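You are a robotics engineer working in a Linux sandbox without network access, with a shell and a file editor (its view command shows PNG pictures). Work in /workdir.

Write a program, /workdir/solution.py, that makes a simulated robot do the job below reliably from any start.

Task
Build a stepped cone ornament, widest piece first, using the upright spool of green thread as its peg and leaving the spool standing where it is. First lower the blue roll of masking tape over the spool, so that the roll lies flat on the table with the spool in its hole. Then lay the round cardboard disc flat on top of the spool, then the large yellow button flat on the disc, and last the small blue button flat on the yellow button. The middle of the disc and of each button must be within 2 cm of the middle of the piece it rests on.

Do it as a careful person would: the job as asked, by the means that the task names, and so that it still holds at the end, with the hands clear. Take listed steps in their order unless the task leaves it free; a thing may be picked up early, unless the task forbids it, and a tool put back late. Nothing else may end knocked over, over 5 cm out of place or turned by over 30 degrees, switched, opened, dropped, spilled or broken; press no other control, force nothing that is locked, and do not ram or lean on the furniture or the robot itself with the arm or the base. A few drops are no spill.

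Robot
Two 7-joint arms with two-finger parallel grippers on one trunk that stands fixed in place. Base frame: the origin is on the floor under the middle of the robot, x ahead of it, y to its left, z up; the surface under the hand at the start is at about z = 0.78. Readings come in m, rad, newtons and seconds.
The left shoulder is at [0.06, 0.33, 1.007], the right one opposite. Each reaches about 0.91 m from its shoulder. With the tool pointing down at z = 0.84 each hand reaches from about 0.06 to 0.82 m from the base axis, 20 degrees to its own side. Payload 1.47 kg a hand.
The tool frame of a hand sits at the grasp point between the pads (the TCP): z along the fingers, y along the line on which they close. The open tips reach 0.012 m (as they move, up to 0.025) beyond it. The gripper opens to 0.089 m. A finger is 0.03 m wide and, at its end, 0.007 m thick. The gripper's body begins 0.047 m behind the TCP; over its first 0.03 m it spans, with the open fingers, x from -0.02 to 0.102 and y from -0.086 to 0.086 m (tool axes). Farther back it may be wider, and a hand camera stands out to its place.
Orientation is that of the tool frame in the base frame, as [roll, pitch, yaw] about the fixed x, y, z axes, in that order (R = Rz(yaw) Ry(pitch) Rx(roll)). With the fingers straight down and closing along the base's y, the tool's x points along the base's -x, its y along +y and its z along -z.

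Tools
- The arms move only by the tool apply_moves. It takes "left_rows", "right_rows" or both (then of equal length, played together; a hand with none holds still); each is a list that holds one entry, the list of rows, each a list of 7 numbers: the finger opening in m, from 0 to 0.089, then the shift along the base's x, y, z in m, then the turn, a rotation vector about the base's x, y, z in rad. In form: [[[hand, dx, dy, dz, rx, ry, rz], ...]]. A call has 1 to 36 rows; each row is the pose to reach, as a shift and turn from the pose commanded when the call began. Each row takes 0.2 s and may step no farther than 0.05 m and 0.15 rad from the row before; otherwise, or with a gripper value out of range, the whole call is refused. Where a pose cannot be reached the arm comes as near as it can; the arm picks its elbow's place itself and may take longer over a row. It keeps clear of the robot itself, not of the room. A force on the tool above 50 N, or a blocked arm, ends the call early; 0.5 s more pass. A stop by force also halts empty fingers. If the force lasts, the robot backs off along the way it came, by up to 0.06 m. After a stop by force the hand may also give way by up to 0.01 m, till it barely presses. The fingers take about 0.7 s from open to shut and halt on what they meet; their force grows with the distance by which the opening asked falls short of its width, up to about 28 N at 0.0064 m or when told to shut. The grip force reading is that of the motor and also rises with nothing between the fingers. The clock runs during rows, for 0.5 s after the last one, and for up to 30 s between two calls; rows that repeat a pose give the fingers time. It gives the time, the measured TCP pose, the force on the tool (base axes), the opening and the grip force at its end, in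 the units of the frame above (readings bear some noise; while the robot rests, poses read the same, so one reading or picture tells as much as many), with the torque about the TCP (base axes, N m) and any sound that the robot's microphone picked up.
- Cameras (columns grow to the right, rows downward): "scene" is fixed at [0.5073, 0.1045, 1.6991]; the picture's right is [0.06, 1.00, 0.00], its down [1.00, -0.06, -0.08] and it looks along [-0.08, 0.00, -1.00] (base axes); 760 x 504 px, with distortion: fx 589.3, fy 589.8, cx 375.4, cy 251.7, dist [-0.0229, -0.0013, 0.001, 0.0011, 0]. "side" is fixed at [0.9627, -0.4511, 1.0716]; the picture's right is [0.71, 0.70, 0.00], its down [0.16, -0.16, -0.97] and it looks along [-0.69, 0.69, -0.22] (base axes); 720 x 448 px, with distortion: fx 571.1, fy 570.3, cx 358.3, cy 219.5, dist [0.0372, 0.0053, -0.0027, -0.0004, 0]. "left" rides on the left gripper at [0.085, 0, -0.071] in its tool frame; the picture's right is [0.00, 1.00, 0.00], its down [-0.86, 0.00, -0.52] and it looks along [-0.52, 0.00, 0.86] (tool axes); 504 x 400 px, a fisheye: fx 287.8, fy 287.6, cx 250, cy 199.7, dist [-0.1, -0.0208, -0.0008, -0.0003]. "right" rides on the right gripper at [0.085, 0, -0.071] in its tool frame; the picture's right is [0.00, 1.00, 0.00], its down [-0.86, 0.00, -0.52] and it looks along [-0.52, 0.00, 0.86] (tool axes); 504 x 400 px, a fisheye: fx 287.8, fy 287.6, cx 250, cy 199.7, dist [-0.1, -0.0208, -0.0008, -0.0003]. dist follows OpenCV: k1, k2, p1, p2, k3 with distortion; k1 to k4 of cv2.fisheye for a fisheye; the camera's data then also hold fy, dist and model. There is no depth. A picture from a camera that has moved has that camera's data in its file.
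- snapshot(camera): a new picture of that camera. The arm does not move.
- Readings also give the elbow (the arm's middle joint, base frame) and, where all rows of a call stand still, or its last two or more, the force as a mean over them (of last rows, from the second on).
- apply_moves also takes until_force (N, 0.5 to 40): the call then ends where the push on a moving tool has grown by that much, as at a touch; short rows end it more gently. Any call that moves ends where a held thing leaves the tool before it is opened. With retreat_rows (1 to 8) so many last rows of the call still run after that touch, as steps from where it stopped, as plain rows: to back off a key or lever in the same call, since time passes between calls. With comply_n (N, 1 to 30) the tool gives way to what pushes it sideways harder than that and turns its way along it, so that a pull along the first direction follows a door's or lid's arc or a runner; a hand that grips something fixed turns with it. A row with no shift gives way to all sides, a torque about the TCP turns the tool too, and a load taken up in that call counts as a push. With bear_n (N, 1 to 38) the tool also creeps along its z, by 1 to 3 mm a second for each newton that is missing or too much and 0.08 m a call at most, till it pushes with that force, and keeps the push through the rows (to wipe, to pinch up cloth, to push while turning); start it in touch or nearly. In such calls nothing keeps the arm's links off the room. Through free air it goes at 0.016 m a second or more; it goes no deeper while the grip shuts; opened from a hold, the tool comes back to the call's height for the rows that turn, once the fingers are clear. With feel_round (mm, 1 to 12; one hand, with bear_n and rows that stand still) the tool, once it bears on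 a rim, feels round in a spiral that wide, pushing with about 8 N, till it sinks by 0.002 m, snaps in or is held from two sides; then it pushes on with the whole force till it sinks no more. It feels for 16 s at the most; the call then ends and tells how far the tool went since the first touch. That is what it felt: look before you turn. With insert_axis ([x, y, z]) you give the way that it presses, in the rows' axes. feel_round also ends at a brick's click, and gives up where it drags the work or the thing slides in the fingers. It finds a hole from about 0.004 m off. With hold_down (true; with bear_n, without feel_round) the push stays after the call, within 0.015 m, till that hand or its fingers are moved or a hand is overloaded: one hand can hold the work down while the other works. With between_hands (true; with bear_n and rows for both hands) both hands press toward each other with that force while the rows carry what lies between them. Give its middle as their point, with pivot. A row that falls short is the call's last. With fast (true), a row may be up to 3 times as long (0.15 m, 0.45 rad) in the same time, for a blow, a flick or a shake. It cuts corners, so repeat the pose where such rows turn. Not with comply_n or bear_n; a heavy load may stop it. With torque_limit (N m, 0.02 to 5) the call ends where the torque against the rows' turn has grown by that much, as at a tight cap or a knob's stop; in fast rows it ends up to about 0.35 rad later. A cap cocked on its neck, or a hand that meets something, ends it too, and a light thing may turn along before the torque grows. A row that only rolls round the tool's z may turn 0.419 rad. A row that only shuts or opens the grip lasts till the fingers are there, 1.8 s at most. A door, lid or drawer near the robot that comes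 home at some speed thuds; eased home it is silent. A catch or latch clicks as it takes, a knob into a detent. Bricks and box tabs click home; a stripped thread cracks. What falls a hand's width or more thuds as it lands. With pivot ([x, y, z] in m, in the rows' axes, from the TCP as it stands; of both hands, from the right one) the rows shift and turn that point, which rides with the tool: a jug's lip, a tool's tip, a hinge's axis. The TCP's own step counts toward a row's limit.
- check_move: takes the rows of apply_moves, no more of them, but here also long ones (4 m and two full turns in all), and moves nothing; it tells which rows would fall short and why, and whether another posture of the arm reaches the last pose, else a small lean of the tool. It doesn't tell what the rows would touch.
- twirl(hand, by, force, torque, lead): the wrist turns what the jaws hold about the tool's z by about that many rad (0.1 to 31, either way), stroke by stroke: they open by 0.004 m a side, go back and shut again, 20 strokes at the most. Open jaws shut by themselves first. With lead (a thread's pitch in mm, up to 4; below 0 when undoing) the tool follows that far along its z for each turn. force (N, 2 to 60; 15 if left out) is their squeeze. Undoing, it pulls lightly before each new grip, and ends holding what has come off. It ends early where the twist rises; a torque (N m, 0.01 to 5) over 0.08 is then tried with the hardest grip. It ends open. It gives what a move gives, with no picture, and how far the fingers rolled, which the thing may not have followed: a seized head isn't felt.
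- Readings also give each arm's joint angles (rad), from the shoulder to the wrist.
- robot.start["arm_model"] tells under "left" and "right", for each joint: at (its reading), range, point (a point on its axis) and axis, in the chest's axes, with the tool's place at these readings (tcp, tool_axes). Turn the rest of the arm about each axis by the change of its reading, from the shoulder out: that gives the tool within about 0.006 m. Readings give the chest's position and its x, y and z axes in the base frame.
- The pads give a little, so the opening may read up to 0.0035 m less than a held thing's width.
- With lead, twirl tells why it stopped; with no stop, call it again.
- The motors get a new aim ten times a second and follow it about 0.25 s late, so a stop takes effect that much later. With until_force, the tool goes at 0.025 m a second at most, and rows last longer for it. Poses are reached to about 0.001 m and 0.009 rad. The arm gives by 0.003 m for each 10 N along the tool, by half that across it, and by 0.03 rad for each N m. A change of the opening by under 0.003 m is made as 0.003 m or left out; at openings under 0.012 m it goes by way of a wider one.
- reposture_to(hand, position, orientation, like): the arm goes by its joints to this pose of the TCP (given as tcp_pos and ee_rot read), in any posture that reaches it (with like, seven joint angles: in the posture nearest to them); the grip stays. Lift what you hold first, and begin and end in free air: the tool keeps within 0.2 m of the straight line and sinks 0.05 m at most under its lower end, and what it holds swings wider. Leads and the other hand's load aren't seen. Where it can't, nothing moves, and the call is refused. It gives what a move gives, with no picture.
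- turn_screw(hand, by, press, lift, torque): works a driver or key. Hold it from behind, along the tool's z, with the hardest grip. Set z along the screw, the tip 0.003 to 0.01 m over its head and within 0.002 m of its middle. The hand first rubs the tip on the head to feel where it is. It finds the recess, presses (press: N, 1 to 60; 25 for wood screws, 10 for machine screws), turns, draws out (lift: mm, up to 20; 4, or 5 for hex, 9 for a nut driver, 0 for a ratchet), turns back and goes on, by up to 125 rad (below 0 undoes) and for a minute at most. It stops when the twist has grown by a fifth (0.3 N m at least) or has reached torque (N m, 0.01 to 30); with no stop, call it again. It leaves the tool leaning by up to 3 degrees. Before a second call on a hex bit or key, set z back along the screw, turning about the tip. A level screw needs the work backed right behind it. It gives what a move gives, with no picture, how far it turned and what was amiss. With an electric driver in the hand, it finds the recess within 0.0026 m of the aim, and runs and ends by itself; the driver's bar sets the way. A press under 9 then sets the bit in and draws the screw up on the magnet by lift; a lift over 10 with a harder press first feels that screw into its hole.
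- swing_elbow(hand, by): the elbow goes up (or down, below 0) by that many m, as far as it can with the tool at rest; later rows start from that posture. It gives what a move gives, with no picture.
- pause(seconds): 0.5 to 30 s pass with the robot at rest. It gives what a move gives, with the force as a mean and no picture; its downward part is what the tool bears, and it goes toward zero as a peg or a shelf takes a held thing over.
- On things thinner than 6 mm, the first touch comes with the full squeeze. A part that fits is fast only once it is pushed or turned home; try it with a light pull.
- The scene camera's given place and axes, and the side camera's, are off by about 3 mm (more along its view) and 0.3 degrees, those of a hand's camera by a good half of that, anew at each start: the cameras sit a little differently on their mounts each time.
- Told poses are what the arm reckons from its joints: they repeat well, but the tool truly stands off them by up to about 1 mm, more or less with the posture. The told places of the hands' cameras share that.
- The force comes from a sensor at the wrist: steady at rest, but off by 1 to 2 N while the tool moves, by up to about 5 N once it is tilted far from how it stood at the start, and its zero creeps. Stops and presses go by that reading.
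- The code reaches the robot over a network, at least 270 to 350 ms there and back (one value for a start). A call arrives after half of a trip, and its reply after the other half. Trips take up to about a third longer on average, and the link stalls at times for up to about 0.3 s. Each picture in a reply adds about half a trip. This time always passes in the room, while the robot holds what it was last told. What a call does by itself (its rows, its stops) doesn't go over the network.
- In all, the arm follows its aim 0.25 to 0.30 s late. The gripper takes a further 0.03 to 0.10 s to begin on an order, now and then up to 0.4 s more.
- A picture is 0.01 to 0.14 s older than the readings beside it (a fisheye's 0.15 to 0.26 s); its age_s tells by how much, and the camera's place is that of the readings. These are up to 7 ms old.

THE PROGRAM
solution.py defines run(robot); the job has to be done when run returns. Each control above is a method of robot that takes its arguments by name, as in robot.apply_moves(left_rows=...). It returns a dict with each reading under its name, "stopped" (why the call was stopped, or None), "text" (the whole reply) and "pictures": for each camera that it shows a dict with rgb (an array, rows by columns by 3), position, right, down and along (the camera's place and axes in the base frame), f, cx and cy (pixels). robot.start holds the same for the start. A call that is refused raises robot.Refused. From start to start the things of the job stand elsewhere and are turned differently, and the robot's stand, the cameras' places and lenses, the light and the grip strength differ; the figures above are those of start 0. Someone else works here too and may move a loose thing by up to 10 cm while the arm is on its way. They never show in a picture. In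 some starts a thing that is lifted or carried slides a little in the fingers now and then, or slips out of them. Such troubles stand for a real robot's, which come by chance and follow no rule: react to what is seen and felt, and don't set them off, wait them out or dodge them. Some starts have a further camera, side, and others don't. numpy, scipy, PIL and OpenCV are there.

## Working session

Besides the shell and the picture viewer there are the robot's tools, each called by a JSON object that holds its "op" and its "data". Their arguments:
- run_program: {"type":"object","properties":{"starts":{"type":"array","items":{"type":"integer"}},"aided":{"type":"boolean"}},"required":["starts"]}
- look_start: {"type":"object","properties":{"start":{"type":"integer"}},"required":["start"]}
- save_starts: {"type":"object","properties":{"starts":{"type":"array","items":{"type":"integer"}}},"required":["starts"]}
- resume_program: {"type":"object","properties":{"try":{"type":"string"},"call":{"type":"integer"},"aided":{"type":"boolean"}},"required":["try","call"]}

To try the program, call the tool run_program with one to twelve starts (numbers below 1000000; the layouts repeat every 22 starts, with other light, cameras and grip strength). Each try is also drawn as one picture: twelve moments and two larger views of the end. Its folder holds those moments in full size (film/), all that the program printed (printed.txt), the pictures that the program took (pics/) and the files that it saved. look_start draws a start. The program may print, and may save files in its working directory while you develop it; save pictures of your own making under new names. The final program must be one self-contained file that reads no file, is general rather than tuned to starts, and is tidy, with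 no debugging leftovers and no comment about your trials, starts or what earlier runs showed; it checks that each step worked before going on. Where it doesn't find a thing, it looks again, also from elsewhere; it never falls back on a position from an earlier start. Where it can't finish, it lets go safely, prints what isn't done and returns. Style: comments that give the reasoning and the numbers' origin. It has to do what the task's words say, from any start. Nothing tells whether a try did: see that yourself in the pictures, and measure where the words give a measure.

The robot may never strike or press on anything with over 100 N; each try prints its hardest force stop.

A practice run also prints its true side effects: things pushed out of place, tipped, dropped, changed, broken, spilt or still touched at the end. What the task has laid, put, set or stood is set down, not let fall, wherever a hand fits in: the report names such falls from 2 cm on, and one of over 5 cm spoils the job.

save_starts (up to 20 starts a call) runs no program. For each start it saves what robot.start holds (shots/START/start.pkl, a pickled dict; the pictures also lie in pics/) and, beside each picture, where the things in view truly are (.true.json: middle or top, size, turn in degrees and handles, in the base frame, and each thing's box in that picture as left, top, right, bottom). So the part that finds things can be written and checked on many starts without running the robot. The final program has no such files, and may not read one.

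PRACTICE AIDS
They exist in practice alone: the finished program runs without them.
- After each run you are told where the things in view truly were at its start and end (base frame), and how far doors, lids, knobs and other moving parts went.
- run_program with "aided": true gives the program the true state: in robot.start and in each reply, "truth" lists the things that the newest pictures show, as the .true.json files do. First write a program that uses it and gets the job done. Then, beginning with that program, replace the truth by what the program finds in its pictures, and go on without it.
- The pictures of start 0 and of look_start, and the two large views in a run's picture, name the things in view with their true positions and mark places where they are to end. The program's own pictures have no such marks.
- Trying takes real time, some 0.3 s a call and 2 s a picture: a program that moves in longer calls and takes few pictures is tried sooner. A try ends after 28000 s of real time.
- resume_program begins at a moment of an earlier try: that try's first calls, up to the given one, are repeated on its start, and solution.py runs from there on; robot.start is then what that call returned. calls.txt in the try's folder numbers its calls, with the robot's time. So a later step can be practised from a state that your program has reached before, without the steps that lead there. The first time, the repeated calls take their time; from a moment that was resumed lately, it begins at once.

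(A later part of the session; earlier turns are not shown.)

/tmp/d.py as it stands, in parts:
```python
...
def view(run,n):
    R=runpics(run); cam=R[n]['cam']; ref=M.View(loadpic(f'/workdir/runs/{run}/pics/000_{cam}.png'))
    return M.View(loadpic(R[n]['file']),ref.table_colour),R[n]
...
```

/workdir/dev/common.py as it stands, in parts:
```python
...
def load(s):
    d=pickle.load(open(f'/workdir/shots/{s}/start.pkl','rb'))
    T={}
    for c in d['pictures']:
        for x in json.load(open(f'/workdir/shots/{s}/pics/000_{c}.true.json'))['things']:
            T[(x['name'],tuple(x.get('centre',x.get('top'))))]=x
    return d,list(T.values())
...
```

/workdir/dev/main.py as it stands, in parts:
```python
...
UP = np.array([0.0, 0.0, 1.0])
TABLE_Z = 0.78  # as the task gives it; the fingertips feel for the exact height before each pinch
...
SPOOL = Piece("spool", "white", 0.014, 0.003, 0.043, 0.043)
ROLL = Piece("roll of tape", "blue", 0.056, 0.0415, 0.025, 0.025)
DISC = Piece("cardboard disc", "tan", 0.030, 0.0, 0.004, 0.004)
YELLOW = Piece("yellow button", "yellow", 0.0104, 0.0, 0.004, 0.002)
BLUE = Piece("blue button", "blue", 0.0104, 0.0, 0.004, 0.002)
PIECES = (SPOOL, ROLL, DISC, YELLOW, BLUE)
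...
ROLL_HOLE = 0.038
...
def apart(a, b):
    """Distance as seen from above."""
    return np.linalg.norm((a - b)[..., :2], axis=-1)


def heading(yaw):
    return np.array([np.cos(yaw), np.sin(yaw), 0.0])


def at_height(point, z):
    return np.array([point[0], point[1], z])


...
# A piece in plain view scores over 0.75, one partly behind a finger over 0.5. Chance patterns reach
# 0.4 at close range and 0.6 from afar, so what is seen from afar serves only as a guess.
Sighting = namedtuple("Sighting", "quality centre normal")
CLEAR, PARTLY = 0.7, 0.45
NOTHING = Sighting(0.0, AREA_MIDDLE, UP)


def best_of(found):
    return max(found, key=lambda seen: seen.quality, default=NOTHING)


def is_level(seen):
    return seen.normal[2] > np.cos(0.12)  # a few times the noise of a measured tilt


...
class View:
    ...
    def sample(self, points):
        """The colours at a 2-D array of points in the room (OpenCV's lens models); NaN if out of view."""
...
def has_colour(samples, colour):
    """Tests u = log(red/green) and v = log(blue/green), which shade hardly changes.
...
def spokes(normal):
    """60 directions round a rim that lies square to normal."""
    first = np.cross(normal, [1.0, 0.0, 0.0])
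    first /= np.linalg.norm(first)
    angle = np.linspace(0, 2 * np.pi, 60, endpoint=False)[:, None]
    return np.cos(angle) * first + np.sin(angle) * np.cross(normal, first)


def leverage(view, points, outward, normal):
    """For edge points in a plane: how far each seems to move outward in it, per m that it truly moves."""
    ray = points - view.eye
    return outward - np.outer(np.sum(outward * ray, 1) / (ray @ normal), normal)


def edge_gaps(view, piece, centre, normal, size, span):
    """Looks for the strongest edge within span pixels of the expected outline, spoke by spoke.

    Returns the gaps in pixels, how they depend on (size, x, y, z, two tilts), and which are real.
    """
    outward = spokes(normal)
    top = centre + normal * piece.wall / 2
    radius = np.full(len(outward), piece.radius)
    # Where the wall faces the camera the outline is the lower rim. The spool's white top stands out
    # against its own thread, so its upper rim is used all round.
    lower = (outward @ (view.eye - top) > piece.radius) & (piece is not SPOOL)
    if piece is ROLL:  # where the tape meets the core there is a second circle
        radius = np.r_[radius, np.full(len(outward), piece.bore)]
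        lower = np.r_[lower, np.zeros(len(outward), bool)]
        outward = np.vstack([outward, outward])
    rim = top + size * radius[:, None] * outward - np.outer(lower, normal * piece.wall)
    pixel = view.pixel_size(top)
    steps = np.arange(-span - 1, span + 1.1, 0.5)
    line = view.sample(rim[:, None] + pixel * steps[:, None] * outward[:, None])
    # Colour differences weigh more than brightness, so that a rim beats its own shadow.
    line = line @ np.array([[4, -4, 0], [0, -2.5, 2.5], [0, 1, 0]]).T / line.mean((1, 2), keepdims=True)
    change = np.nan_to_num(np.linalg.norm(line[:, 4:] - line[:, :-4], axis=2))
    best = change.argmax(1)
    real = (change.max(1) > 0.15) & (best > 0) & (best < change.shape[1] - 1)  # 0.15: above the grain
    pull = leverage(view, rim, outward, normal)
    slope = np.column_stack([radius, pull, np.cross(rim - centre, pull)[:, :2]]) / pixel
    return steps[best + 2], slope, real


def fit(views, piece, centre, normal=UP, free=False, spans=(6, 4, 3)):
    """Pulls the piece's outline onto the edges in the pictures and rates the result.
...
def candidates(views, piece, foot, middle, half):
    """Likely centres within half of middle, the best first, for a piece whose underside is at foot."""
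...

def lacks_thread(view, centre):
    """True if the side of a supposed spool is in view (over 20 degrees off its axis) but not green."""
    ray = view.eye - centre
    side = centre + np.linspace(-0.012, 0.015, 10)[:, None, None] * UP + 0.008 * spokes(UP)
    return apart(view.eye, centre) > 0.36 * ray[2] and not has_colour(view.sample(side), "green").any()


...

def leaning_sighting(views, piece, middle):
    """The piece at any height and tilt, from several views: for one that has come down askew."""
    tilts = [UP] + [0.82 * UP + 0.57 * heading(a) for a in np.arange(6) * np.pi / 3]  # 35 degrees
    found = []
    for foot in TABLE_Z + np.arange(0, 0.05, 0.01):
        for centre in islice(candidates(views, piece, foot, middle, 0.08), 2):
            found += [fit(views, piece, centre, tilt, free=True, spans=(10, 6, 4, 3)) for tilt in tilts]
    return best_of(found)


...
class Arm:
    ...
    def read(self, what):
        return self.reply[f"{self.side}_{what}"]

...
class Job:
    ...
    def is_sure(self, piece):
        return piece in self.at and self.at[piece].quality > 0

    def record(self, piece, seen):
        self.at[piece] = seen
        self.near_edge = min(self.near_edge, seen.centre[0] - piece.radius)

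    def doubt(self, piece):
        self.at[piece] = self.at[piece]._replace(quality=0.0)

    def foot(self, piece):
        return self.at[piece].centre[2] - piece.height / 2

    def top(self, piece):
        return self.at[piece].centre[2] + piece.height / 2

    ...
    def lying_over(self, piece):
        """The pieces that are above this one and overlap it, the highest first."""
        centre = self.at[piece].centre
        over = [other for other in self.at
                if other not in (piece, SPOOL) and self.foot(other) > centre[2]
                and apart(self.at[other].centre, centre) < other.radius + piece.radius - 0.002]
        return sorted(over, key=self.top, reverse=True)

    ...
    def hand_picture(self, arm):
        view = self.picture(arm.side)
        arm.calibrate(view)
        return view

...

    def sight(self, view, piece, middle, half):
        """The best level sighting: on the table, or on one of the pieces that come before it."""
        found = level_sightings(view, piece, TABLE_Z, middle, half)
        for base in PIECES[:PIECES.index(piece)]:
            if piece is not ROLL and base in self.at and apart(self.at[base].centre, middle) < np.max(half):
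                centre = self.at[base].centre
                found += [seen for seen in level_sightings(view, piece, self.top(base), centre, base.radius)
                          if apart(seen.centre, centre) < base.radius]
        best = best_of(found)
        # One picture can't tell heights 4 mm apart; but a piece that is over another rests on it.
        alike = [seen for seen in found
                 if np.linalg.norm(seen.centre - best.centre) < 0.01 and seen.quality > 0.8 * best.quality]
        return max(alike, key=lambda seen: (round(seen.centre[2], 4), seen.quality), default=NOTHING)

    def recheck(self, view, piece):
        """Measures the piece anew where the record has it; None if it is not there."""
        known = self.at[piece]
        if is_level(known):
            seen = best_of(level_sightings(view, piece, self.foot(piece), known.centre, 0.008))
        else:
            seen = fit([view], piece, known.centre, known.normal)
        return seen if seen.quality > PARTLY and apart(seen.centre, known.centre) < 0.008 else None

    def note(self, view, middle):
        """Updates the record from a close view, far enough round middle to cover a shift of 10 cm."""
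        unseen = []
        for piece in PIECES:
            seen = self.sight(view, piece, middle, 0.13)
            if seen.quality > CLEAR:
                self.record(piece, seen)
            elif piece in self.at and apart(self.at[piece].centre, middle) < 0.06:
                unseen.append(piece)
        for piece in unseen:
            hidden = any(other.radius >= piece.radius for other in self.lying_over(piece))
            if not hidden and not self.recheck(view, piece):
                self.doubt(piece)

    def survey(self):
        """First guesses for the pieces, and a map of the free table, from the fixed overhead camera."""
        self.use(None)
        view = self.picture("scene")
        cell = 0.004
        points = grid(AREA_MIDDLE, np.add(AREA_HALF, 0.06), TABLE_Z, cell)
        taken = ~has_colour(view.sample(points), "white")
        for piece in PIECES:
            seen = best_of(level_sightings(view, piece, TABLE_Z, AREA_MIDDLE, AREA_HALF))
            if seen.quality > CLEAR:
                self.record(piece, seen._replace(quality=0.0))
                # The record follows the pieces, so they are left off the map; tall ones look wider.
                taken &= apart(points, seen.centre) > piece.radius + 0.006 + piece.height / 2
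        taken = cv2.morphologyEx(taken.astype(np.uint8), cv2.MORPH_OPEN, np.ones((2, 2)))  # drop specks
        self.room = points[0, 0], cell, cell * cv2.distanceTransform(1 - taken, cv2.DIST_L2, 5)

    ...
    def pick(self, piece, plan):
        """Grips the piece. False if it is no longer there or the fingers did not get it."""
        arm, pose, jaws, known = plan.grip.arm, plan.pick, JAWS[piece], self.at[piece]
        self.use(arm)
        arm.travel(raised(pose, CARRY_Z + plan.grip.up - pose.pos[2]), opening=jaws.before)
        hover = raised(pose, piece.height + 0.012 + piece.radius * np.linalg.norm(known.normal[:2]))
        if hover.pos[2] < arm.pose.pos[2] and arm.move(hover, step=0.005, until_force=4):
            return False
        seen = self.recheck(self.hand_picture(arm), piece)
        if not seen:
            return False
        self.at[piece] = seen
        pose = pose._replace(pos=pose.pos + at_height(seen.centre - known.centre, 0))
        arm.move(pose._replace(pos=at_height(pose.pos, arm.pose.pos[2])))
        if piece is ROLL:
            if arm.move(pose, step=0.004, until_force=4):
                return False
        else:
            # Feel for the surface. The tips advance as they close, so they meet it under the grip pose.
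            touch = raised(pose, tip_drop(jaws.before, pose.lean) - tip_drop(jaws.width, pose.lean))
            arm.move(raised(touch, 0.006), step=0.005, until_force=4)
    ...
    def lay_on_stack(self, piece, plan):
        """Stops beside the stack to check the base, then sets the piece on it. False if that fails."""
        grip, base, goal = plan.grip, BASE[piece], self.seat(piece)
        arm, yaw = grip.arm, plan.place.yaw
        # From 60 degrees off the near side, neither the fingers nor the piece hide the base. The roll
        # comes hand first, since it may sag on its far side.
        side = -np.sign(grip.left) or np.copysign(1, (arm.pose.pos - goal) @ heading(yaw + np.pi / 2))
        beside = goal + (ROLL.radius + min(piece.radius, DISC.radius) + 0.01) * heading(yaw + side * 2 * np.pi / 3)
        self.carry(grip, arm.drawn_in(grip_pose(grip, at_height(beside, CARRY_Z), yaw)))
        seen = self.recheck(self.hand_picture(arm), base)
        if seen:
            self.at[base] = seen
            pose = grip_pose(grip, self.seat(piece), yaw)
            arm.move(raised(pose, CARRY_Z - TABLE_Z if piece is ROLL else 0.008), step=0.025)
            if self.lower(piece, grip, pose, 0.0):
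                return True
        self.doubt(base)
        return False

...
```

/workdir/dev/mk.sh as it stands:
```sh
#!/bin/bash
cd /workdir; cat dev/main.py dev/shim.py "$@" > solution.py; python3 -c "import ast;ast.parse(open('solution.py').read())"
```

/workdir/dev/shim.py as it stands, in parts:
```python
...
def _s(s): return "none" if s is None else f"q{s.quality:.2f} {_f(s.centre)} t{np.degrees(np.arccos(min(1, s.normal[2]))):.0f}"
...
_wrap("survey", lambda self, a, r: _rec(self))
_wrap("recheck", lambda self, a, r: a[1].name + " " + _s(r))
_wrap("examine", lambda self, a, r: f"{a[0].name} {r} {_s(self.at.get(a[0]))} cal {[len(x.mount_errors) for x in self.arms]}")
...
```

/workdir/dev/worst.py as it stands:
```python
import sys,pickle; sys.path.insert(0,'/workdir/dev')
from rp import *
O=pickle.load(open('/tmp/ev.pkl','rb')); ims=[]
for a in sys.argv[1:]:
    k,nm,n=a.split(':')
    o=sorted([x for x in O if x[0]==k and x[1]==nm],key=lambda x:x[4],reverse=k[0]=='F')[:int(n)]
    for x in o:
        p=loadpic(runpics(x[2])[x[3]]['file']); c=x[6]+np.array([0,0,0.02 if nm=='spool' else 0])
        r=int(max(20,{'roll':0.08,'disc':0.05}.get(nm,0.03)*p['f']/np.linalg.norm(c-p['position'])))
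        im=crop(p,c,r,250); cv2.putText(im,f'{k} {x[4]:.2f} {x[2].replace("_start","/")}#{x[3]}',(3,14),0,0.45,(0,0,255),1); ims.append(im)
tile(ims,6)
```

View /tmp/a.png

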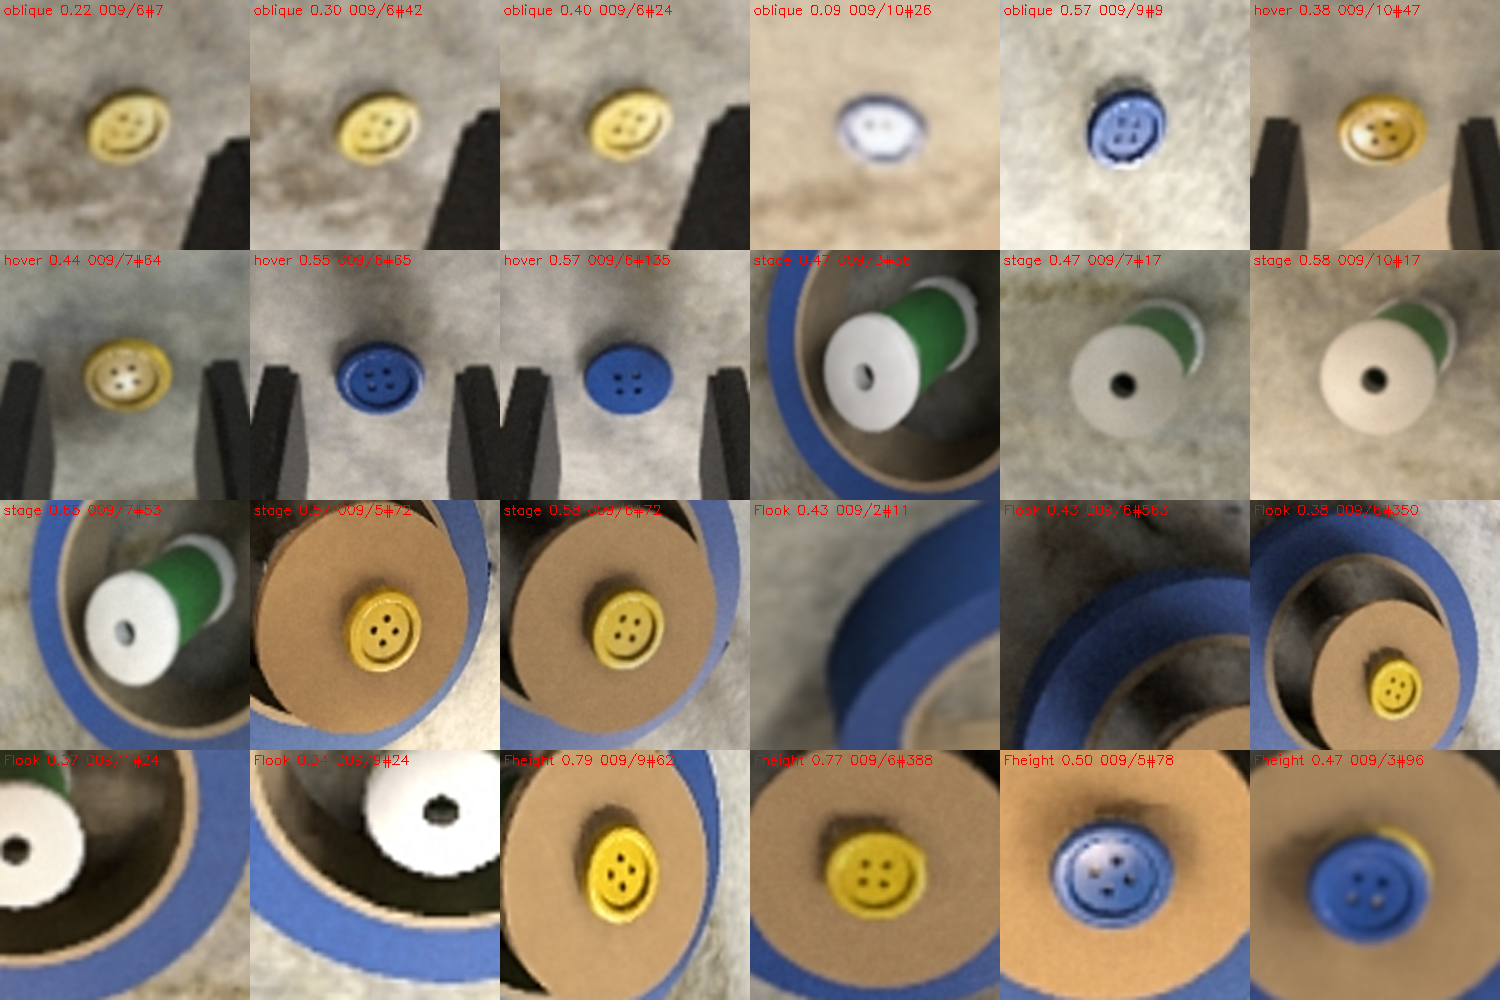

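```bash
cd /workdir && python3 - <<'E'
p='dev/main.py'; s=open(p).read()
s=s.replace('''    if piece is ROLL:  # where the tape meets the core there is a second circle''','''    if piece.bore:  # a second circle: the spool's hole, or where the tape meets the core''')
s=s.replace('''    best = change.argmax(1)
    real = (change.max(1) > 0.15) & (best > 0) & (best < change.shape[1] - 1)  # 0.15: above the grain
''','''    # An edge is a peak of the change that stands above the grain. Near ones count for more, or the
    # ridge inside a button's rim would win over its outline.
    peak = change[:, 1:-1] * ((change[:, 1:-1] >= np.maximum(change[:, :-2], change[:, 2:])) & (change[:, 1:-1] > EDGE))
    best = (peak * np.exp(-NEAR * (steps[3:-3] / span) ** 2)).argmax(1)
''').replace("return steps[best + 2], slope, real","return steps[best + 3], slope, peak.any(1)")
s=s.replace("CLEAR, PARTLY = 0.7, 0.45\n","CLEAR, PARTLY = 0.7, 0.45\nimport os\nEDGE=float(os.environ.get('EDGE',0.15)); NEAR=float(os.environ.get('NEAR',2))\n")
open(p,'w').write(s)
E
python3 dev/ev.py | grep -v "^scene\|oblique"| cut -c1-120; echo; NEAR=4 python3 dev/ev.py | grep -v "^scene\|oblique\|Fheight"| cut -c1-120
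```

```text
look    spool  n  26 med 0.82 p10 0.62 0.47@009/4#11 0.60@009/4#7 0.62@009/2#11 err 1.1/2.6
look    roll   n  57 med 0.88 p10 0.85 0.83@009/1#42 0.84@009/6#42 0.84@009/7#95 err 1.3/3.1
look    disc   n  46 med 0.92 p10 0.88 0.87@008/0#42 0.87@009/2#66 0.87@009/3#96 err 1.3/3.1
look    yellow n  29 med 0.92 p10 0.82 0.47@009/6#260 0.77@009/5#60 0.82@009/9#232 err 1.4/3.4
look    blue   n  28 med 1.00 p10 0.93 0.87@009/5#78 0.90@009/5#62 0.93@009/6#350 err 1.5/2.9
hover   spool  n   2 med 0.75 p10 0.72 0.72@009/2#21 0.75@009/7#34 err 1.8/2.4
hover   roll   n  11 med 0.82 p10 0.80 0.80@009/10#12 0.80@009/3#12 0.81@009/7#12 err 1.6/3.2
hover   disc   n  10 med 0.97 p10 0.95 0.93@009/6#29 0.95@009/7#46 0.95@009/8#30 err 1.5/3.5
hover   yellow n  11 med 0.93 p10 0.45 0.43@009/7#64 0.45@009/10#47 0.78@009/2#52 err 1.7/3.2
hover   blue   n  15 med 0.80 p10 0.69 0.47@009/6#374 0.69@009/5#65 0.70@009/6#97 err 1.7/3.3
stage   spool  n  19 med 0.72 p10 0.43 0.28@009/3#36 0.43@008/0#36 0.43@009/7#53 err 1.7/3.1
stage   disc   n  10 med 0.97 p10 0.87 0.83@009/8#57 0.87@009/3#55 0.93@009/10#72 err 1.8/3.5
stage   yellow n  11 med 0.98 p10 0.71 0.58@009/6#72 0.71@009/8#77 0.82@008/0#47 err 2.2/3.8
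Fscene  spool  n  11 med 0.54 p10 0.62 0.62@009/4#5 0.62@009/1#5 0.59@008/0#5 
Fscene  roll   n  11 med 0.03 p10 0.03 0.06@009/6#5 0.03@009/9#5 0.03@009/5#5 
Fscene  disc   n  11 med 0.37 p10 0.40 0.40@009/3#5 0.40@009/5#5 0.38@009/8#5 
Fscene  yellow n  11 med 0.02 p10 0.34 0.38@009/2#5 0.34@009/4#5 0.28@009/5#5 
Fscene  blue   n  11 med 0.47 p10 0.48 0.52@009/1#5 0.48@009/5#5 0.47@009/3#5 
Flook   spool  n 120 med 0.00 p10 0.28 0.38@009/4#16 0.33@009/9#7 0.32@009/3#42 
Flook   roll   n 120 med 0.00 p10 0.03 0.04@009/8#7 0.04@009/9#24 0.03@009/9#42 
Flook   disc   n 120 med 0.17 p10 0.37 0.46@009/6#354 0.43@009/6#94 0.43@009/6#561 
Flook   yellow n 120 med 0.00 p10 0.13 0.48@009/1#24 0.32@009/9#24 0.31@009/2#28 
Flook   blue   n 120 med 0.35 p10 0.40 0.48@009/6#561 0.47@009/4#18 0.45@009/2#11 
Fheight spool  n 120 med 0.00 p10 0.00 0.00@008/0#7 0.00@008/0#9 0.00@008/0#24 
Fheight roll   n 120 med 0.00 p10 0.00 0.00@008/0#7 0.00@008/0#9 0.00@008/0#24 
Fheight disc   n 120 med 0.00 p10 0.28 0.36@009/2#66 0.36@009/8#84 0.35@009/1#42 
Fheight yellow n 120 med 0.00 p10 0.67 0.83@009/9#232 0.78@009/6#563 0.77@009/6#388 
Fheight blue   n 120 med 0.00 p10 0.24 0.63@009/5#78 0.53@008/0#85 0.50@009/3#96 

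look    spool  n  26 med 0.82 p10 0.62 0.45@009/4#11 0.62@009/2#11 0.62@009/4#7 err 1.1/2.6
look    roll   n  57 med 0.88 p10 0.85 0.83@009/1#42 0.84@009/6#42 0.84@009/7#95 err 1.3/3.1
look    disc   n  46 med 0.92 p10 0.88 0.87@008/0#42 0.87@009/2#66 0.87@009/3#96 err 1.3/3.1
look    yellow n  29 med 0.93 p10 0.57 0.48@009/9#232 0.53@009/6#200 0.57@009/6#260 err 1.4/3.4
look    blue   n  28 med 1.00 p10 0.93 0.87@009/5#78 0.90@009/5#62 0.93@009/6#350 err 1.5/2.9
hover   spool  n   2 med 0.75 p10 0.72 0.72@009/2#21 0.75@009/7#34 err 1.8/2.4
hover   roll   n  11 med 0.81 p10 0.80 0.80@009/10#12 0.80@009/3#12 0.80@009/8#12 err 1.7/3.2
hover   disc   n  10 med 0.97 p10 0.95 0.93@009/6#29 0.95@009/7#46 0.95@009/8#30 err 1.5/3.5
hover   yellow n  11 med 0.93 p10 0.47 0.43@009/7#64 0.47@009/10#47 0.56@009/3#48 err 1.6/3.2
hover   blue   n  15 med 0.80 p10 0.68 0.45@009/6#374 0.68@009/1#67 0.72@009/6#135 err 1.6/3.3
stage   spool  n  19 med 0.72 p10 0.43 0.28@009/3#36 0.43@008/0#36 0.43@009/7#53 err 1.7/3.1
stage   disc   n  10 med 0.95 p10 0.87 0.83@009/8#57 0.87@009/3#55 0.93@009/10#72 err 1.8/3.5
stage   yellow n  11 med 0.98 p10 0.73 0.62@009/6#72 0.73@009/8#77 0.82@008/0#47 err 2.2/3.8
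Fscene  spool  n  11 med 0.54 p10 0.62 0.62@009/4#5 0.62@008/0#5 0.62@009/1#5 
Fscene  roll   n  11 med 0.03 p10 0.05 0.07@009/6#5 0.05@009/7#5 0.03@009/5#5 
Fscene  disc   n  11 med 0.37 p10 0.40 0.40@009/3#5 0.40@009/5#5 0.38@009/8#5 
Fscene  yellow n  11 med 0.01 p10 0.34 0.37@009/2#5 0.34@009/4#5 0.31@009/1#5 
Fscene  blue   n  11 med 0.47 p10 0.48 0.52@009/1#5 0.48@009/5#5 0.48@009/9#5 
Flook   spool  n 120 med 0.00 p10 0.27 0.38@009/4#16 0.33@009/9#7 0.32@009/3#42 
Flook   roll   n 120 med 0.00 p10 0.03 0.04@009/8#7 0.04@009/9#24 0.03@009/8#9 
Flook   disc   n 120 med 0.17 p10 0.37 0.42@009/6#563 0.41@009/6#388 0.40@009/6#183 
Flook   yellow n 120 med 0.00 p10 0.11 0.46@009/1#24 0.37@009/9#24 0.30@008/0#24 
Flook   blue   n 120 med 0.35 p10 0.42 0.45@009/2#11 0.45@009/6#561 0.45@009/6#563 
```

```bash
cd /workdir && python3 - <<'E'
p='dev/main.py'; s=open(p).read()
s=s.replace('''    if piece.bore:  # a second circle: the spool's hole, or where the tape meets the core''','''    if piece is ROLL:  # where the tape meets the core there is a second circle''')
a=s.index("def lacks_thread"); b=s.index("def leaning_sighting")
s=s[:a]+'''def spool_sighting(view, centre):
    """Rates a supposed spool. Its white rim may fade into the table, so the thread counts for more."""
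    seen = fit([view], SPOOL, centre, spans=(3,))  # a wider search would stray to the spool's foot
    toward = at_height(view.eye - centre, 0) / apart(view.eye, centre)
    if apart(view.eye, centre) < 0.36 * (view.eye - centre)[2]:  # within 20 degrees the top hides the side
        return seen
    # Halfway up, the side is hidden by neither the top nor the roll: green across, but not beside.
    across = np.array([[-0.006, -0.003, 0.003, 0.006], [-0.023, -0.02, 0.02, 0.023]])[..., None]
    green = has_colour(view.sample(centre + 0.011 * toward + across * np.cross(UP, toward)), "green").mean(1)
    return seen._replace(quality=green[0] * (1 - green[1]) * min(1, seen.quality / 0.45))


def level_sightings(view, piece, foot, middle, half):
    """Where the piece may be lying level with its underside at foot."""
    centres = candidates([view], piece, foot, middle, half)
    if piece is SPOOL:  # any dark speck on white is a candidate, so all of them are tried
        return [spool_sighting(view, centre) for centre in centres]
    return [fit([view], piece, centre) for centre in islice(centres, 6)]


'''+s[b:]
s=s.replace("[0, 1, 0]]).T / line","[0, BR, 0]]).T / line").replace("import os\n","import os\nBR=float(os.environ.get('BR',1)); WALL=float(os.environ.get('WALL',0.002))\n")
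s=s.replace("top = centre + normal * piece.wall / 2","piece_wall = WALL if piece.wall==0.002 else piece.wall\n    top = centre + normal * piece_wall / 2").replace("normal * piece.wall)","normal * piece_wall)")
open(p,'w').write(s)
E
cat > dev/evs.sh <<'E'
#!/bin/bash
python3 /workdir/dev/ev.py | awk '{k=$1" "$2; sub(/n *[0-9]+ med/,""); split($6,a,"@"); split($7,b,"@"); printf "%s %s/%s/%s,%s | ", k, $3,$5,a[1],b[1]; if($2=="blue"||($1=="stage"&&$2=="yellow")) print ""}' | grep "${1:-.}"
E
chmod +x dev/evs.sh; NEAR=0 dev/evs.sh; for e in "NEAR=1" "NEAR=0 BR=0.5" "NEAR=1 BR=0.5" "NEAR=0 WALL=0.003" "NEAR=0 WALL=0.001"; do echo $e; env $e dev/evs.sh "^look\|hover\|stage\|Flook" | sed 's/[A-Za-z]* spool[^|]*| //; s/[A-Za-z]* roll[^|]*| //'; done
```

```text
scene spool 0.98/0.88/0.87,0.88 | scene roll 1.00/0.95/0.94,0.95 | scene disc 1.00/1.00/1.00,1.00 | scene yellow 1.00/1.00/1.00,1.00 | scene blue 1.00/1.00/1.00,1.00 | 
look spool 1.00/1.00/0.75,1.00 | look roll 0.88/0.84/0.83,0.84 | look disc 0.92/0.88/0.85,0.87 | look yellow 0.94/0.82/0.79,0.80 | look blue 1.00/0.92/0.88,0.92 | 
oblique spool 0.00/0.00/0.00,err | oblique roll 0.86/0.79/0.67,0.79 | oblique disc 0.88/0.83/0.78,0.83 | oblique yellow 0.94/0.41/0.22,0.37 | oblique blue 0.97/0.76/0.10,0.62 | 
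hover spool 1.00/0.68/0.68,1.00 | hover roll 0.82/0.80/0.80,0.80 | hover disc 0.95/0.93/0.93,0.93 | hover yellow 0.90/0.47/0.44,0.47 | hover blue 0.83/0.69/0.59,0.69 | 
stage spool 1.00/0.68/0.58,0.68 | stage disc 0.95/0.87/0.77,0.87 | stage yellow 0.98/0.64/0.57,0.64 | 
Fscene spool 0.23/0.32/0.40,0.32 | Fscene roll 0.03/0.04/0.06,0.04 | Fscene disc 0.35/0.40/0.40,0.40 | Fscene yellow 0.01/0.30/0.36,0.30 | Fscene blue 0.45/0.47/0.48,0.47 | 
Flook spool 0.00/0.02/0.05,0.03 | Flook roll 0.00/0.03/0.04,0.04 | Flook disc 0.18/0.35/0.44,0.42 | Flook yellow 0.00/0.12/0.45,0.31 | Flook blue 0.33/0.40/0.48,0.45 | 
Fheight spool 0.00/0.00/0.00,0.00 | Fheight roll 0.00/0.00/0.00,0.00 | Fheight disc 0.00/0.28/0.36,0.32 | Fheight yellow 0.00/0.66/0.81,0.77 | Fheight blue 0.00/0.25/0.51,0.47 | 
NEAR=1
look disc 0.92/0.88/0.87,0.87 | look yellow 0.93/0.88/0.72,0.87 | look blue 1.00/0.93/0.87,0.90 | 
hover disc 0.97/0.93/0.93,0.93 | hover yellow 0.93/0.46/0.44,0.46 | hover blue 0.87/0.70/0.68,0.70 | 
stage disc 0.95/0.88/0.83,0.88 | stage yellow 0.98/0.73/0.67,0.73 | 
Flook disc 0.18/0.37/0.46,0.45 | Flook yellow 0.00/0.11/0.47,0.34 | Flook blue 0.33/0.40/0.50,0.45 | 
NEAR=0 BR=0.5
look disc 0.92/0.90/0.87,0.88 | look yellow 0.95/0.80/0.75,0.77 | look blue 1.00/0.97/0.90,0.97 | 
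hover disc 0.97/0.90/0.90,0.90 | hover yellow 0.93/0.45/0.41,0.45 | hover blue 0.75/0.62/0.55,0.62 | 
stage disc 0.93/0.92/0.92,0.92 | stage yellow 1.00/0.80/0.60,0.80 | 
Flook disc 0.17/0.33/0.38,0.37 | Flook yellow 0.00/0.10/0.36,0.33 | Flook blue 0.33/0.40/0.47,0.45 | 
NEAR=1 BR=0.5
look disc 0.92/0.90/0.88,0.90 | look yellow 0.95/0.81/0.78,0.80 | look blue 1.00/0.97/0.93,0.97 | 
hover disc 0.98/0.92/0.88,0.92 | hover yellow 0.93/0.47/0.38,0.47 | hover blue 0.77/0.59/0.55,0.59 | 
stage disc 0.95/0.93/0.92,0.93 | stage yellow 1.00/0.78/0.63,0.78 | 
Flook disc 0.17/0.35/0.42,0.38 | Flook yellow 0.00/0.12/0.36,0.33 | Flook blue 0.33/0.38/0.48,0.45 | 
NEAR=0 WALL=0.003
look disc 0.92/0.88/0.85,0.87 | look yellow 0.88/0.77/0.66,0.72 | look blue 0.97/0.92/0.87,0.90 | 
hover disc 0.95/0.93/0.93,0.93 | hover yellow 0.92/0.44/0.33,0.44 | hover blue 0.78/0.67/0.53,0.67 | 
stage disc 0.95/0.87/0.77,0.87 | stage yellow 0.98/0.62/0.49,0.62 | 
Flook disc 0.18/0.35/0.44,0.42 | Flook yellow 0.00/0.10/0.43,0.38 | Flook blue 0.33/0.38/0.47,0.45 | 
NEAR=0 WALL=0.001
look disc 0.92/0.88/0.85,0.87 | look yellow 0.98/0.90/0.72,0.87 | look blue 1.00/0.98/0.93,0.97 | 
hover disc 0.95/0.93/0.93,0.93 | hover yellow 0.88/0.46/0.43,0.46 | hover blue 0.85/0.77/0.70,0.77 | 
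stage disc 0.95/0.87/0.77,0.87 | stage yellow 0.95/0.65/0.45,0.65 | 
Flook disc 0.18/0.35/0.44,0.42 | Flook yellow 0.00/0.12/0.45,0.31 | Flook blue 0.33/0.38/0.47,0.47 | 
```

```bash
cd /workdir && python3 - <<'E'
p='dev/main.py'; s=open(p).read()
s=s.replace("import os\nBR=float(os.environ.get('BR',1)); WALL=float(os.environ.get('WALL',0.002))\n","").replace("EDGE=float(os.environ.get('EDGE',0.15)); NEAR=float(os.environ.get('NEAR',2))\n","")
s=s.replace("[0, BR, 0]","[0, 0.7, 0]").replace("piece_wall = WALL if piece.wall==0.002 else piece.wall\n    ","").replace("piece_wall","piece.wall").replace("0.0104, 0.0, 0.004, 0.002)","0.0104, 0.0, 0.004, 0.0015)")
a=s.index("    # An edge is a peak of the change"); b=s.index("    pull = leverage(view, rim")
s=s[:a]+'''    # An edge is a peak of the change that stands above the grain.
    peak = change[:, 1:-1] * (change[:, 1:-1] >= np.maximum(np.maximum(change[:, :-2], change[:, 2:]), 0.15))
'''+s[b:]
s=s.replace("steps[best + 3]","steps[3 + peak.argmax(1)]")
open(p,'w').write(s)
E
cat > /tmp/d2.py <<'E'
exec(open('/tmp/d.py').read().split('ims=[]')[0])
import pickle
O=pickle.load(open('/tmp/ev.pkl','rb'))
for nm,piece in (('yellow',M.YELLOW),('blue',M.BLUE)):
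  for x in sorted([x for x in O if x[0][0]!='F' and x[1]==nm],key=lambda x:x[4])[:7]:
    v,r=view(x[2],x[3]); s=M.best_of(M.level_sightings(v,piece,x[6][2]-0.002,x[6],0.008))
    radii = np.linspace(0, piece.radius, 8)[2:7, None, None]; face = s.centre + M.UP * 0.002 + radii * M.spokes(M.UP); sm=np.log(v.sample(face))
    q=lambda a:np.percentile(a[-2:],[15,50,85]).round(2)
    print(x[0],nm,x[2],x[3],round(s.quality,2),M.has_colour(v.sample(face),piece.colour).mean(1).round(1),q(sm[...,0]-sm[...,1]),q(sm[...,2]-sm[...,1]),q(sm[...,1]))
E
dev/evs.sh; python3 /tmp/d2.py
```

```text
scene spool 0.95/0.85/0.85,0.85 | scene roll 1.00/0.96/0.93,0.96 | scene disc 1.00/1.00/1.00,1.00 | scene yellow 1.00/1.00/1.00,1.00 | scene blue 1.00/1.00/1.00,1.00 | 
look spool 1.00/1.00/0.75,0.93 | look roll 0.88/0.84/0.83,0.83 | look disc 0.92/0.88/0.85,0.85 | look yellow 0.97/0.90/0.77,0.80 | look blue 1.00/0.97/0.95,0.97 | 
oblique spool 0.00/0.00/0.00,err | oblique roll 0.86/0.79/0.68,0.79 | oblique disc 0.88/0.83/0.78,0.83 | oblique yellow 0.98/0.57/0.28,0.40 | oblique blue 0.98/0.85/0.09,0.77 | 
hover spool 1.00/0.55/0.55,1.00 | hover roll 0.81/0.80/0.79,0.80 | hover disc 0.95/0.93/0.90,0.93 | hover yellow 0.93/0.48/0.44,0.48 | hover blue 0.83/0.70/0.67,0.70 | 
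stage spool 1.00/0.50/0.25,0.50 | stage disc 0.93/0.88/0.87,0.88 | stage yellow 0.97/0.78/0.53,0.78 | 
Fscene spool 0.25/0.28/0.38,0.28 | Fscene roll 0.03/0.04/0.06,0.04 | Fscene disc 0.37/0.40/0.40,0.40 | Fscene yellow 0.01/0.35/0.37,0.35 | Fscene blue 0.45/0.48/0.50,0.48 | 
Flook spool 0.00/0.00/0.02,0.02 | Flook roll 0.00/0.02/0.04,0.03 | Flook disc 0.16/0.34/0.41,0.41 | Flook yellow 0.00/0.12/0.40,0.38 | Flook blue 0.32/0.40/0.47,0.45 | 
Fheight spool 0.00/0.00/0.00,0.00 | Fheight roll 0.00/0.00/0.00,0.00 | Fheight disc 0.00/0.28/0.36,0.34 | Fheight yellow 0.00/0.59/0.75,0.72 | Fheight blue 0.00/0.21/0.53,0.51 | 
oblique yellow 009_start6 7 0.28 [0.3 0.5 0.4 0.4 0.1] [0.02 0.05 0.07] [-0.42 -0.29 -0.2 ] [-0.11 -0.02  0.1 ]
oblique yellow 009_start6 42 0.4 [1.  0.6 0.6 0.5 0.3] [0.02 0.04 0.06] [-0.41 -0.3  -0.15] [0.02 0.11 0.22]
hover yellow 009_start7 64 0.44 [0.  0.  0.3 0.6 0.3] [0.1  0.12 0.15] [-0.64 -0.41 -0.31] [-0.48 -0.35 -0.19]
hover yellow 009_start10 47 0.48 [0.6 0.4 0.4 0.6 0.6] [0.03 0.1  0.14] [-0.68 -0.39 -0.15] [-0.11  0.05  0.21]
stage yellow 009_start6 72 0.53 [1. 1. 1. 1. 1.] [0.11 0.14 0.22] [-1.07 -0.86 -0.65] [-0.78 -0.21  0.  ]
oblique yellow 009_start6 24 0.57 [0.9 0.7 0.6 0.6 0.6] [0.02 0.04 0.06] [-0.43 -0.33 -0.16] [0.07 0.14 0.24]
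oblique yellow 009_start6 354 0.61 [1.  1.  1.  1.  0.7] [0.08 0.1  0.13] [-0.92 -0.71 -0.42] [-0.07  0.02  0.12]
oblique blue 009_start10 26 0.09 [0.  0.  0.  0.3 0.5] [-0.1  -0.08 -0.06] [0.12 0.19 0.23] [-0.    0.18  0.29]
hover blue 009_start6 186 0.67 [1. 1. 1. 1. 1.] [-0.6  -0.5  -0.17] [0.35 0.68 0.72] [-1.   -0.9  -0.53]
hover blue 009_start6 374 0.7 [1. 1. 1. 1. 1.] [-0.47 -0.32 -0.11] [0.32 0.58 0.66] [-1.27 -1.18 -0.67]
hover blue 009_start6 357 0.71 [1.  1.  1.  1.  0.9] [-0.57 -0.48 -0.16] [0.33 0.67 0.71] [-0.93 -0.83 -0.44]
hover blue 009_start6 97 0.74 [1.  1.  1.  1.  0.9] [-0.56 -0.46 -0.15] [0.34 0.66 0.69] [-0.89 -0.81 -0.44]
oblique blue 009_start9 9 0.77 [1.  1.  1.  0.8 0.6] [-0.23 -0.16 -0.05] [0.16 0.37 0.43] [-0.36 -0.24  0.01]
hover blue 009_start6 65 0.77 [1.  1.  1.  1.  0.8] [-0.48 -0.31 -0.1 ] [0.25 0.54 0.68] [-0.96 -0.72 -0.17]
```

```bash
cd /workdir && python3 dev/worst.py stage:spool:3 hover:spool:1 look:spool:2; cat > /tmp/d3.py <<'E'
exec(open('/tmp/d.py').read().split('ims=[]')[0])
import pickle
O=pickle.load(open('/tmp/ev.pkl','rb')); piece=M.SPOOL
for x in sorted([x for x in O if x[0] in('stage','hover','look') and x[1]=='spool'],key=lambda x:x[4])[:7]:
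    v,r=view(x[2],x[3]); c=next(M.candidates([v],piece,0.78,x[6],0.008)); s=M.fit([v],piece,c,spans=(3,))
    toward = M.at_height(v.eye - c, 0) / M.apart(v.eye, c); across = np.array([[-0.006, -0.003, 0.003, 0.006], [-0.023, -0.02, 0.02, 0.023]])[..., None]
    sm=np.log(v.sample(c + 0.011 * toward + across * np.cross(M.UP, toward)))
    print(x[0],x[2],x[3],round(x[4],2),round(s.quality,2),round(float(np.degrees(np.arctan2(M.apart(v.eye,c),(v.eye-c)[2])))),(sm[...,0]-sm[...,1]).round(2).tolist().__repr__()[:0],(sm[0,:,0]-sm[0,:,1]).round(2),(sm[0,:,2]-sm[0,:,1]).round(2),(sm[1,:,0]-sm[1,:,1]).round(2))
E
python3 /tmp/d3.py
```

```text
stage 009_start10 17 0.25 0.25 19  [-0.36 -0.39 -0.35 -0.28] [-0.36 -0.39 -0.37 -0.31] [0.   0.   0.02 0.01]
stage 009_start3 17 0.5 0.5 20  [-0.27 -0.31 -0.35 -0.34] [-0.25 -0.28 -0.32 -0.34] [-0.01 -0.01  0.01  0.01]
hover 009_start7 34 0.55 0.55 19  [-0.27 -0.32 -0.34 -0.31] [-0.25 -0.31 -0.36 -0.33] [-0.01 -0.01  0.01  0.01]
stage 009_start7 17 0.7 0.32 20  [-0.34 -0.41 -0.35 -0.27] [-0.31 -0.38 -0.34 -0.27] [0.02 0.01 0.02 0.01]
stage 009_start9 17 0.73 0.73 19  [-0.27 -0.35 -0.34 -0.24] [-0.25 -0.35 -0.38 -0.3 ] [0.01 0.   0.04 0.03]
look 009_start1 24 0.75 1.0 22  [-0.37 -0.31 -0.22 -0.17] [-0.43 -0.43 -0.41 -0.36] [0.09 0.08 0.06 0.06]
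stage 009_start5 17 0.8 0.8 19  [-0.28 -0.36 -0.33 -0.32] [-0.31 -0.34 -0.37 -0.36] [-0.02 -0.02  0.05  0.03]
```

View /tmp/a.png

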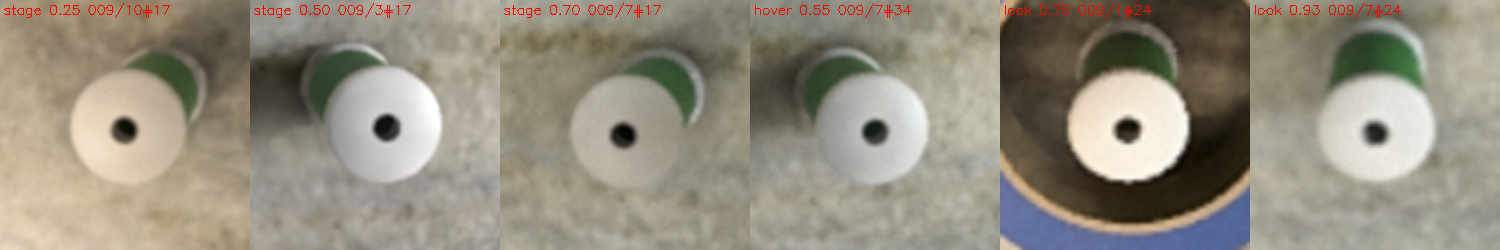

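```bash
cd /workdir && python3 - <<'E'
p='dev/main.py'; s=open(p).read()
a=s.index("def spool_sighting"); b=s.index("def level_sightings")
s=s[:a]+'''def spool_sighting(view, centre):
    """Rates a supposed spool. Its white rim may fade into the table, so the thread counts for more."""
    seen = fit([view], SPOOL, centre, spans=(3,))  # a wider search would stray to the spool's foot
    ray = view.eye - centre
    toward = heading(np.arctan2(ray[1], ray[0]))
    # Halfway up, the side is hidden by neither the top nor the roll: green across, but not beside.
    across = np.array([[-0.006, -0.003, 0.003, 0.006], [-0.023, -0.02, 0.02, 0.023]])[..., None]
    green = has_colour(view.sample(centre + 0.011 * toward + across * np.cross(UP, toward)), "green").mean(1)
    # The quarter of the rim that has thread behind it always shows.
    quality = green[0] * (1 - green[1]) * np.interp(seen.quality, [0, 0.25, 1], [0, 0.8, 1])
    if ray @ toward < 0.36 * ray[2]:  # within 20 degrees of its axis the top may hide the thread
        quality = max(quality, seen.quality)
    return seen._replace(quality=quality)


'''+s[b:]
a=s.index("    def sight(self"); b=s.index("    def survey(self")
s=s[:a]+'''    def sight(self, view, piece, middle, half):
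        """The best level sighting: on the table, or on one of the pieces that come before it."""
        found = level_sightings(view, piece, TABLE_Z, middle, half)
        for base in PIECES[:PIECES.index(piece)]:
            if piece is not ROLL and base in self.at:
                centre = self.at[base].centre
                hole = ROLL_HOLE - 0.4 * piece.radius if base is ROLL else 0.0  # farther in, it would tip
                found += [seen for seen in level_sightings(view, piece, self.top(base), centre, base.radius)
                          if hole <= apart(seen.centre, centre) < base.radius]
        best = best_of(found)
        # Of sightings on one line of sight the highest is right: what it rests on would hide the others.
        ray = (best.centre - view.eye) / np.linalg.norm(best.centre - view.eye)
        alike = [seen for seen in found if seen.quality > 0.6 * best.quality
                 and np.linalg.norm(np.cross(seen.centre - best.centre, ray)) < 0.004]
        highest = max(alike, key=lambda seen: (round(seen.centre[2], 4), seen.quality), default=best)
        return highest._replace(quality=best.quality)

    def recheck(self, view, piece, least=FAINT):
        """Measures the piece anew where the record has it. False if it is not there."""
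        known = self.at[piece]
        if is_level(known):
            found = level_sightings(view, piece, self.foot(piece), known.centre, 0.008)
        else:
            found = [fit([view], piece, known.centre, known.normal)]
        seen = best_of(seen for seen in found if apart(seen.centre, known.centre) < 0.008)
        if seen.quality > PARTLY and self.is_sure(piece):
            self.at[piece] = seen
        return seen.quality > least

    def note(self, view, middle):
        """Updates the record from a close view, far enough round middle to cover a shift of 10 cm."""
        unseen = []
        for piece in PIECES:
            seen = self.sight(view, piece, middle, 0.13)
            below = piece in self.at and apart(self.at[piece].centre, middle) < 0.06
            if seen.quality > CLEAR:
                # A slanting view is the less exact, so it counts only if it brings news.
                if below or not self.is_sure(piece) or apart(seen.centre, self.at[piece].centre) > 0.008:
                    self.record(piece, seen)
            elif below:
                unseen.append(piece)
        for piece in unseen:
            hidden = any(other.radius >= piece.radius for other in self.lying_over(piece))
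            if not hidden and not self.recheck(view, piece, PARTLY):
                self.doubt(piece)

'''+s[b:]
s=s.replace('''        seen = self.recheck(self.hand_picture(arm), piece)
        if not seen:
            return False
        self.at[piece] = seen
        pose = pose._replace(pos=pose.pos + at_height(seen.centre - known.centre, 0))''','''        if not self.recheck(self.hand_picture(arm), piece):
            return False
        pose = pose._replace(pos=pose.pos + at_height(self.at[piece].centre - known.centre, 0))''')
s=s.replace('''        seen = self.recheck(self.hand_picture(arm), base)
        if seen:
            self.at[base] = seen
''','''        if self.recheck(self.hand_picture(arm), base):
''')
s=s.replace('''# 0.4 at close range and 0.6 from afar, so what is seen from afar serves only as a guess.''','''# 0.5, so what is seen from afar serves only as a guess. Glare can bring a piece down to 0.3, which is
# still enough to tell it from the bare place where it has just been seen.''')
s=s.replace("CLEAR, PARTLY = 0.7, 0.45","CLEAR, PARTLY, FAINT = 0.7, 0.45, 0.25")
open(p,'w').write(s)
p='dev/shim.py'; s=open(p).read()
s=s.replace('''a[1].name + " " + _s(r))''','''f"{a[1].name} {r} {_s(self.at[a[1]])}")''')
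open(p,'w').write(s)
E
dev/mk.sh; dev/evs.sh | cut -c1-40
```

```text
scene spool 0.97/0.85/0.85,0.85 | scene 
look spool 0.94/0.88/0.75,0.84 | look ro
oblique spool 0.00/0.00/0.00,err | obliq
hover spool 0.90/0.88/0.88,0.90 | hover 
stage spool 0.93/0.82/0.80,0.82 | stage 
Fscene spool 0.25/0.28/0.38,0.28 | Fscen
Flook spool 0.00/0.00/0.02,0.02 | Flook 
Fheight spool 0.00/0.00/0.00,0.00 | Fhei
```

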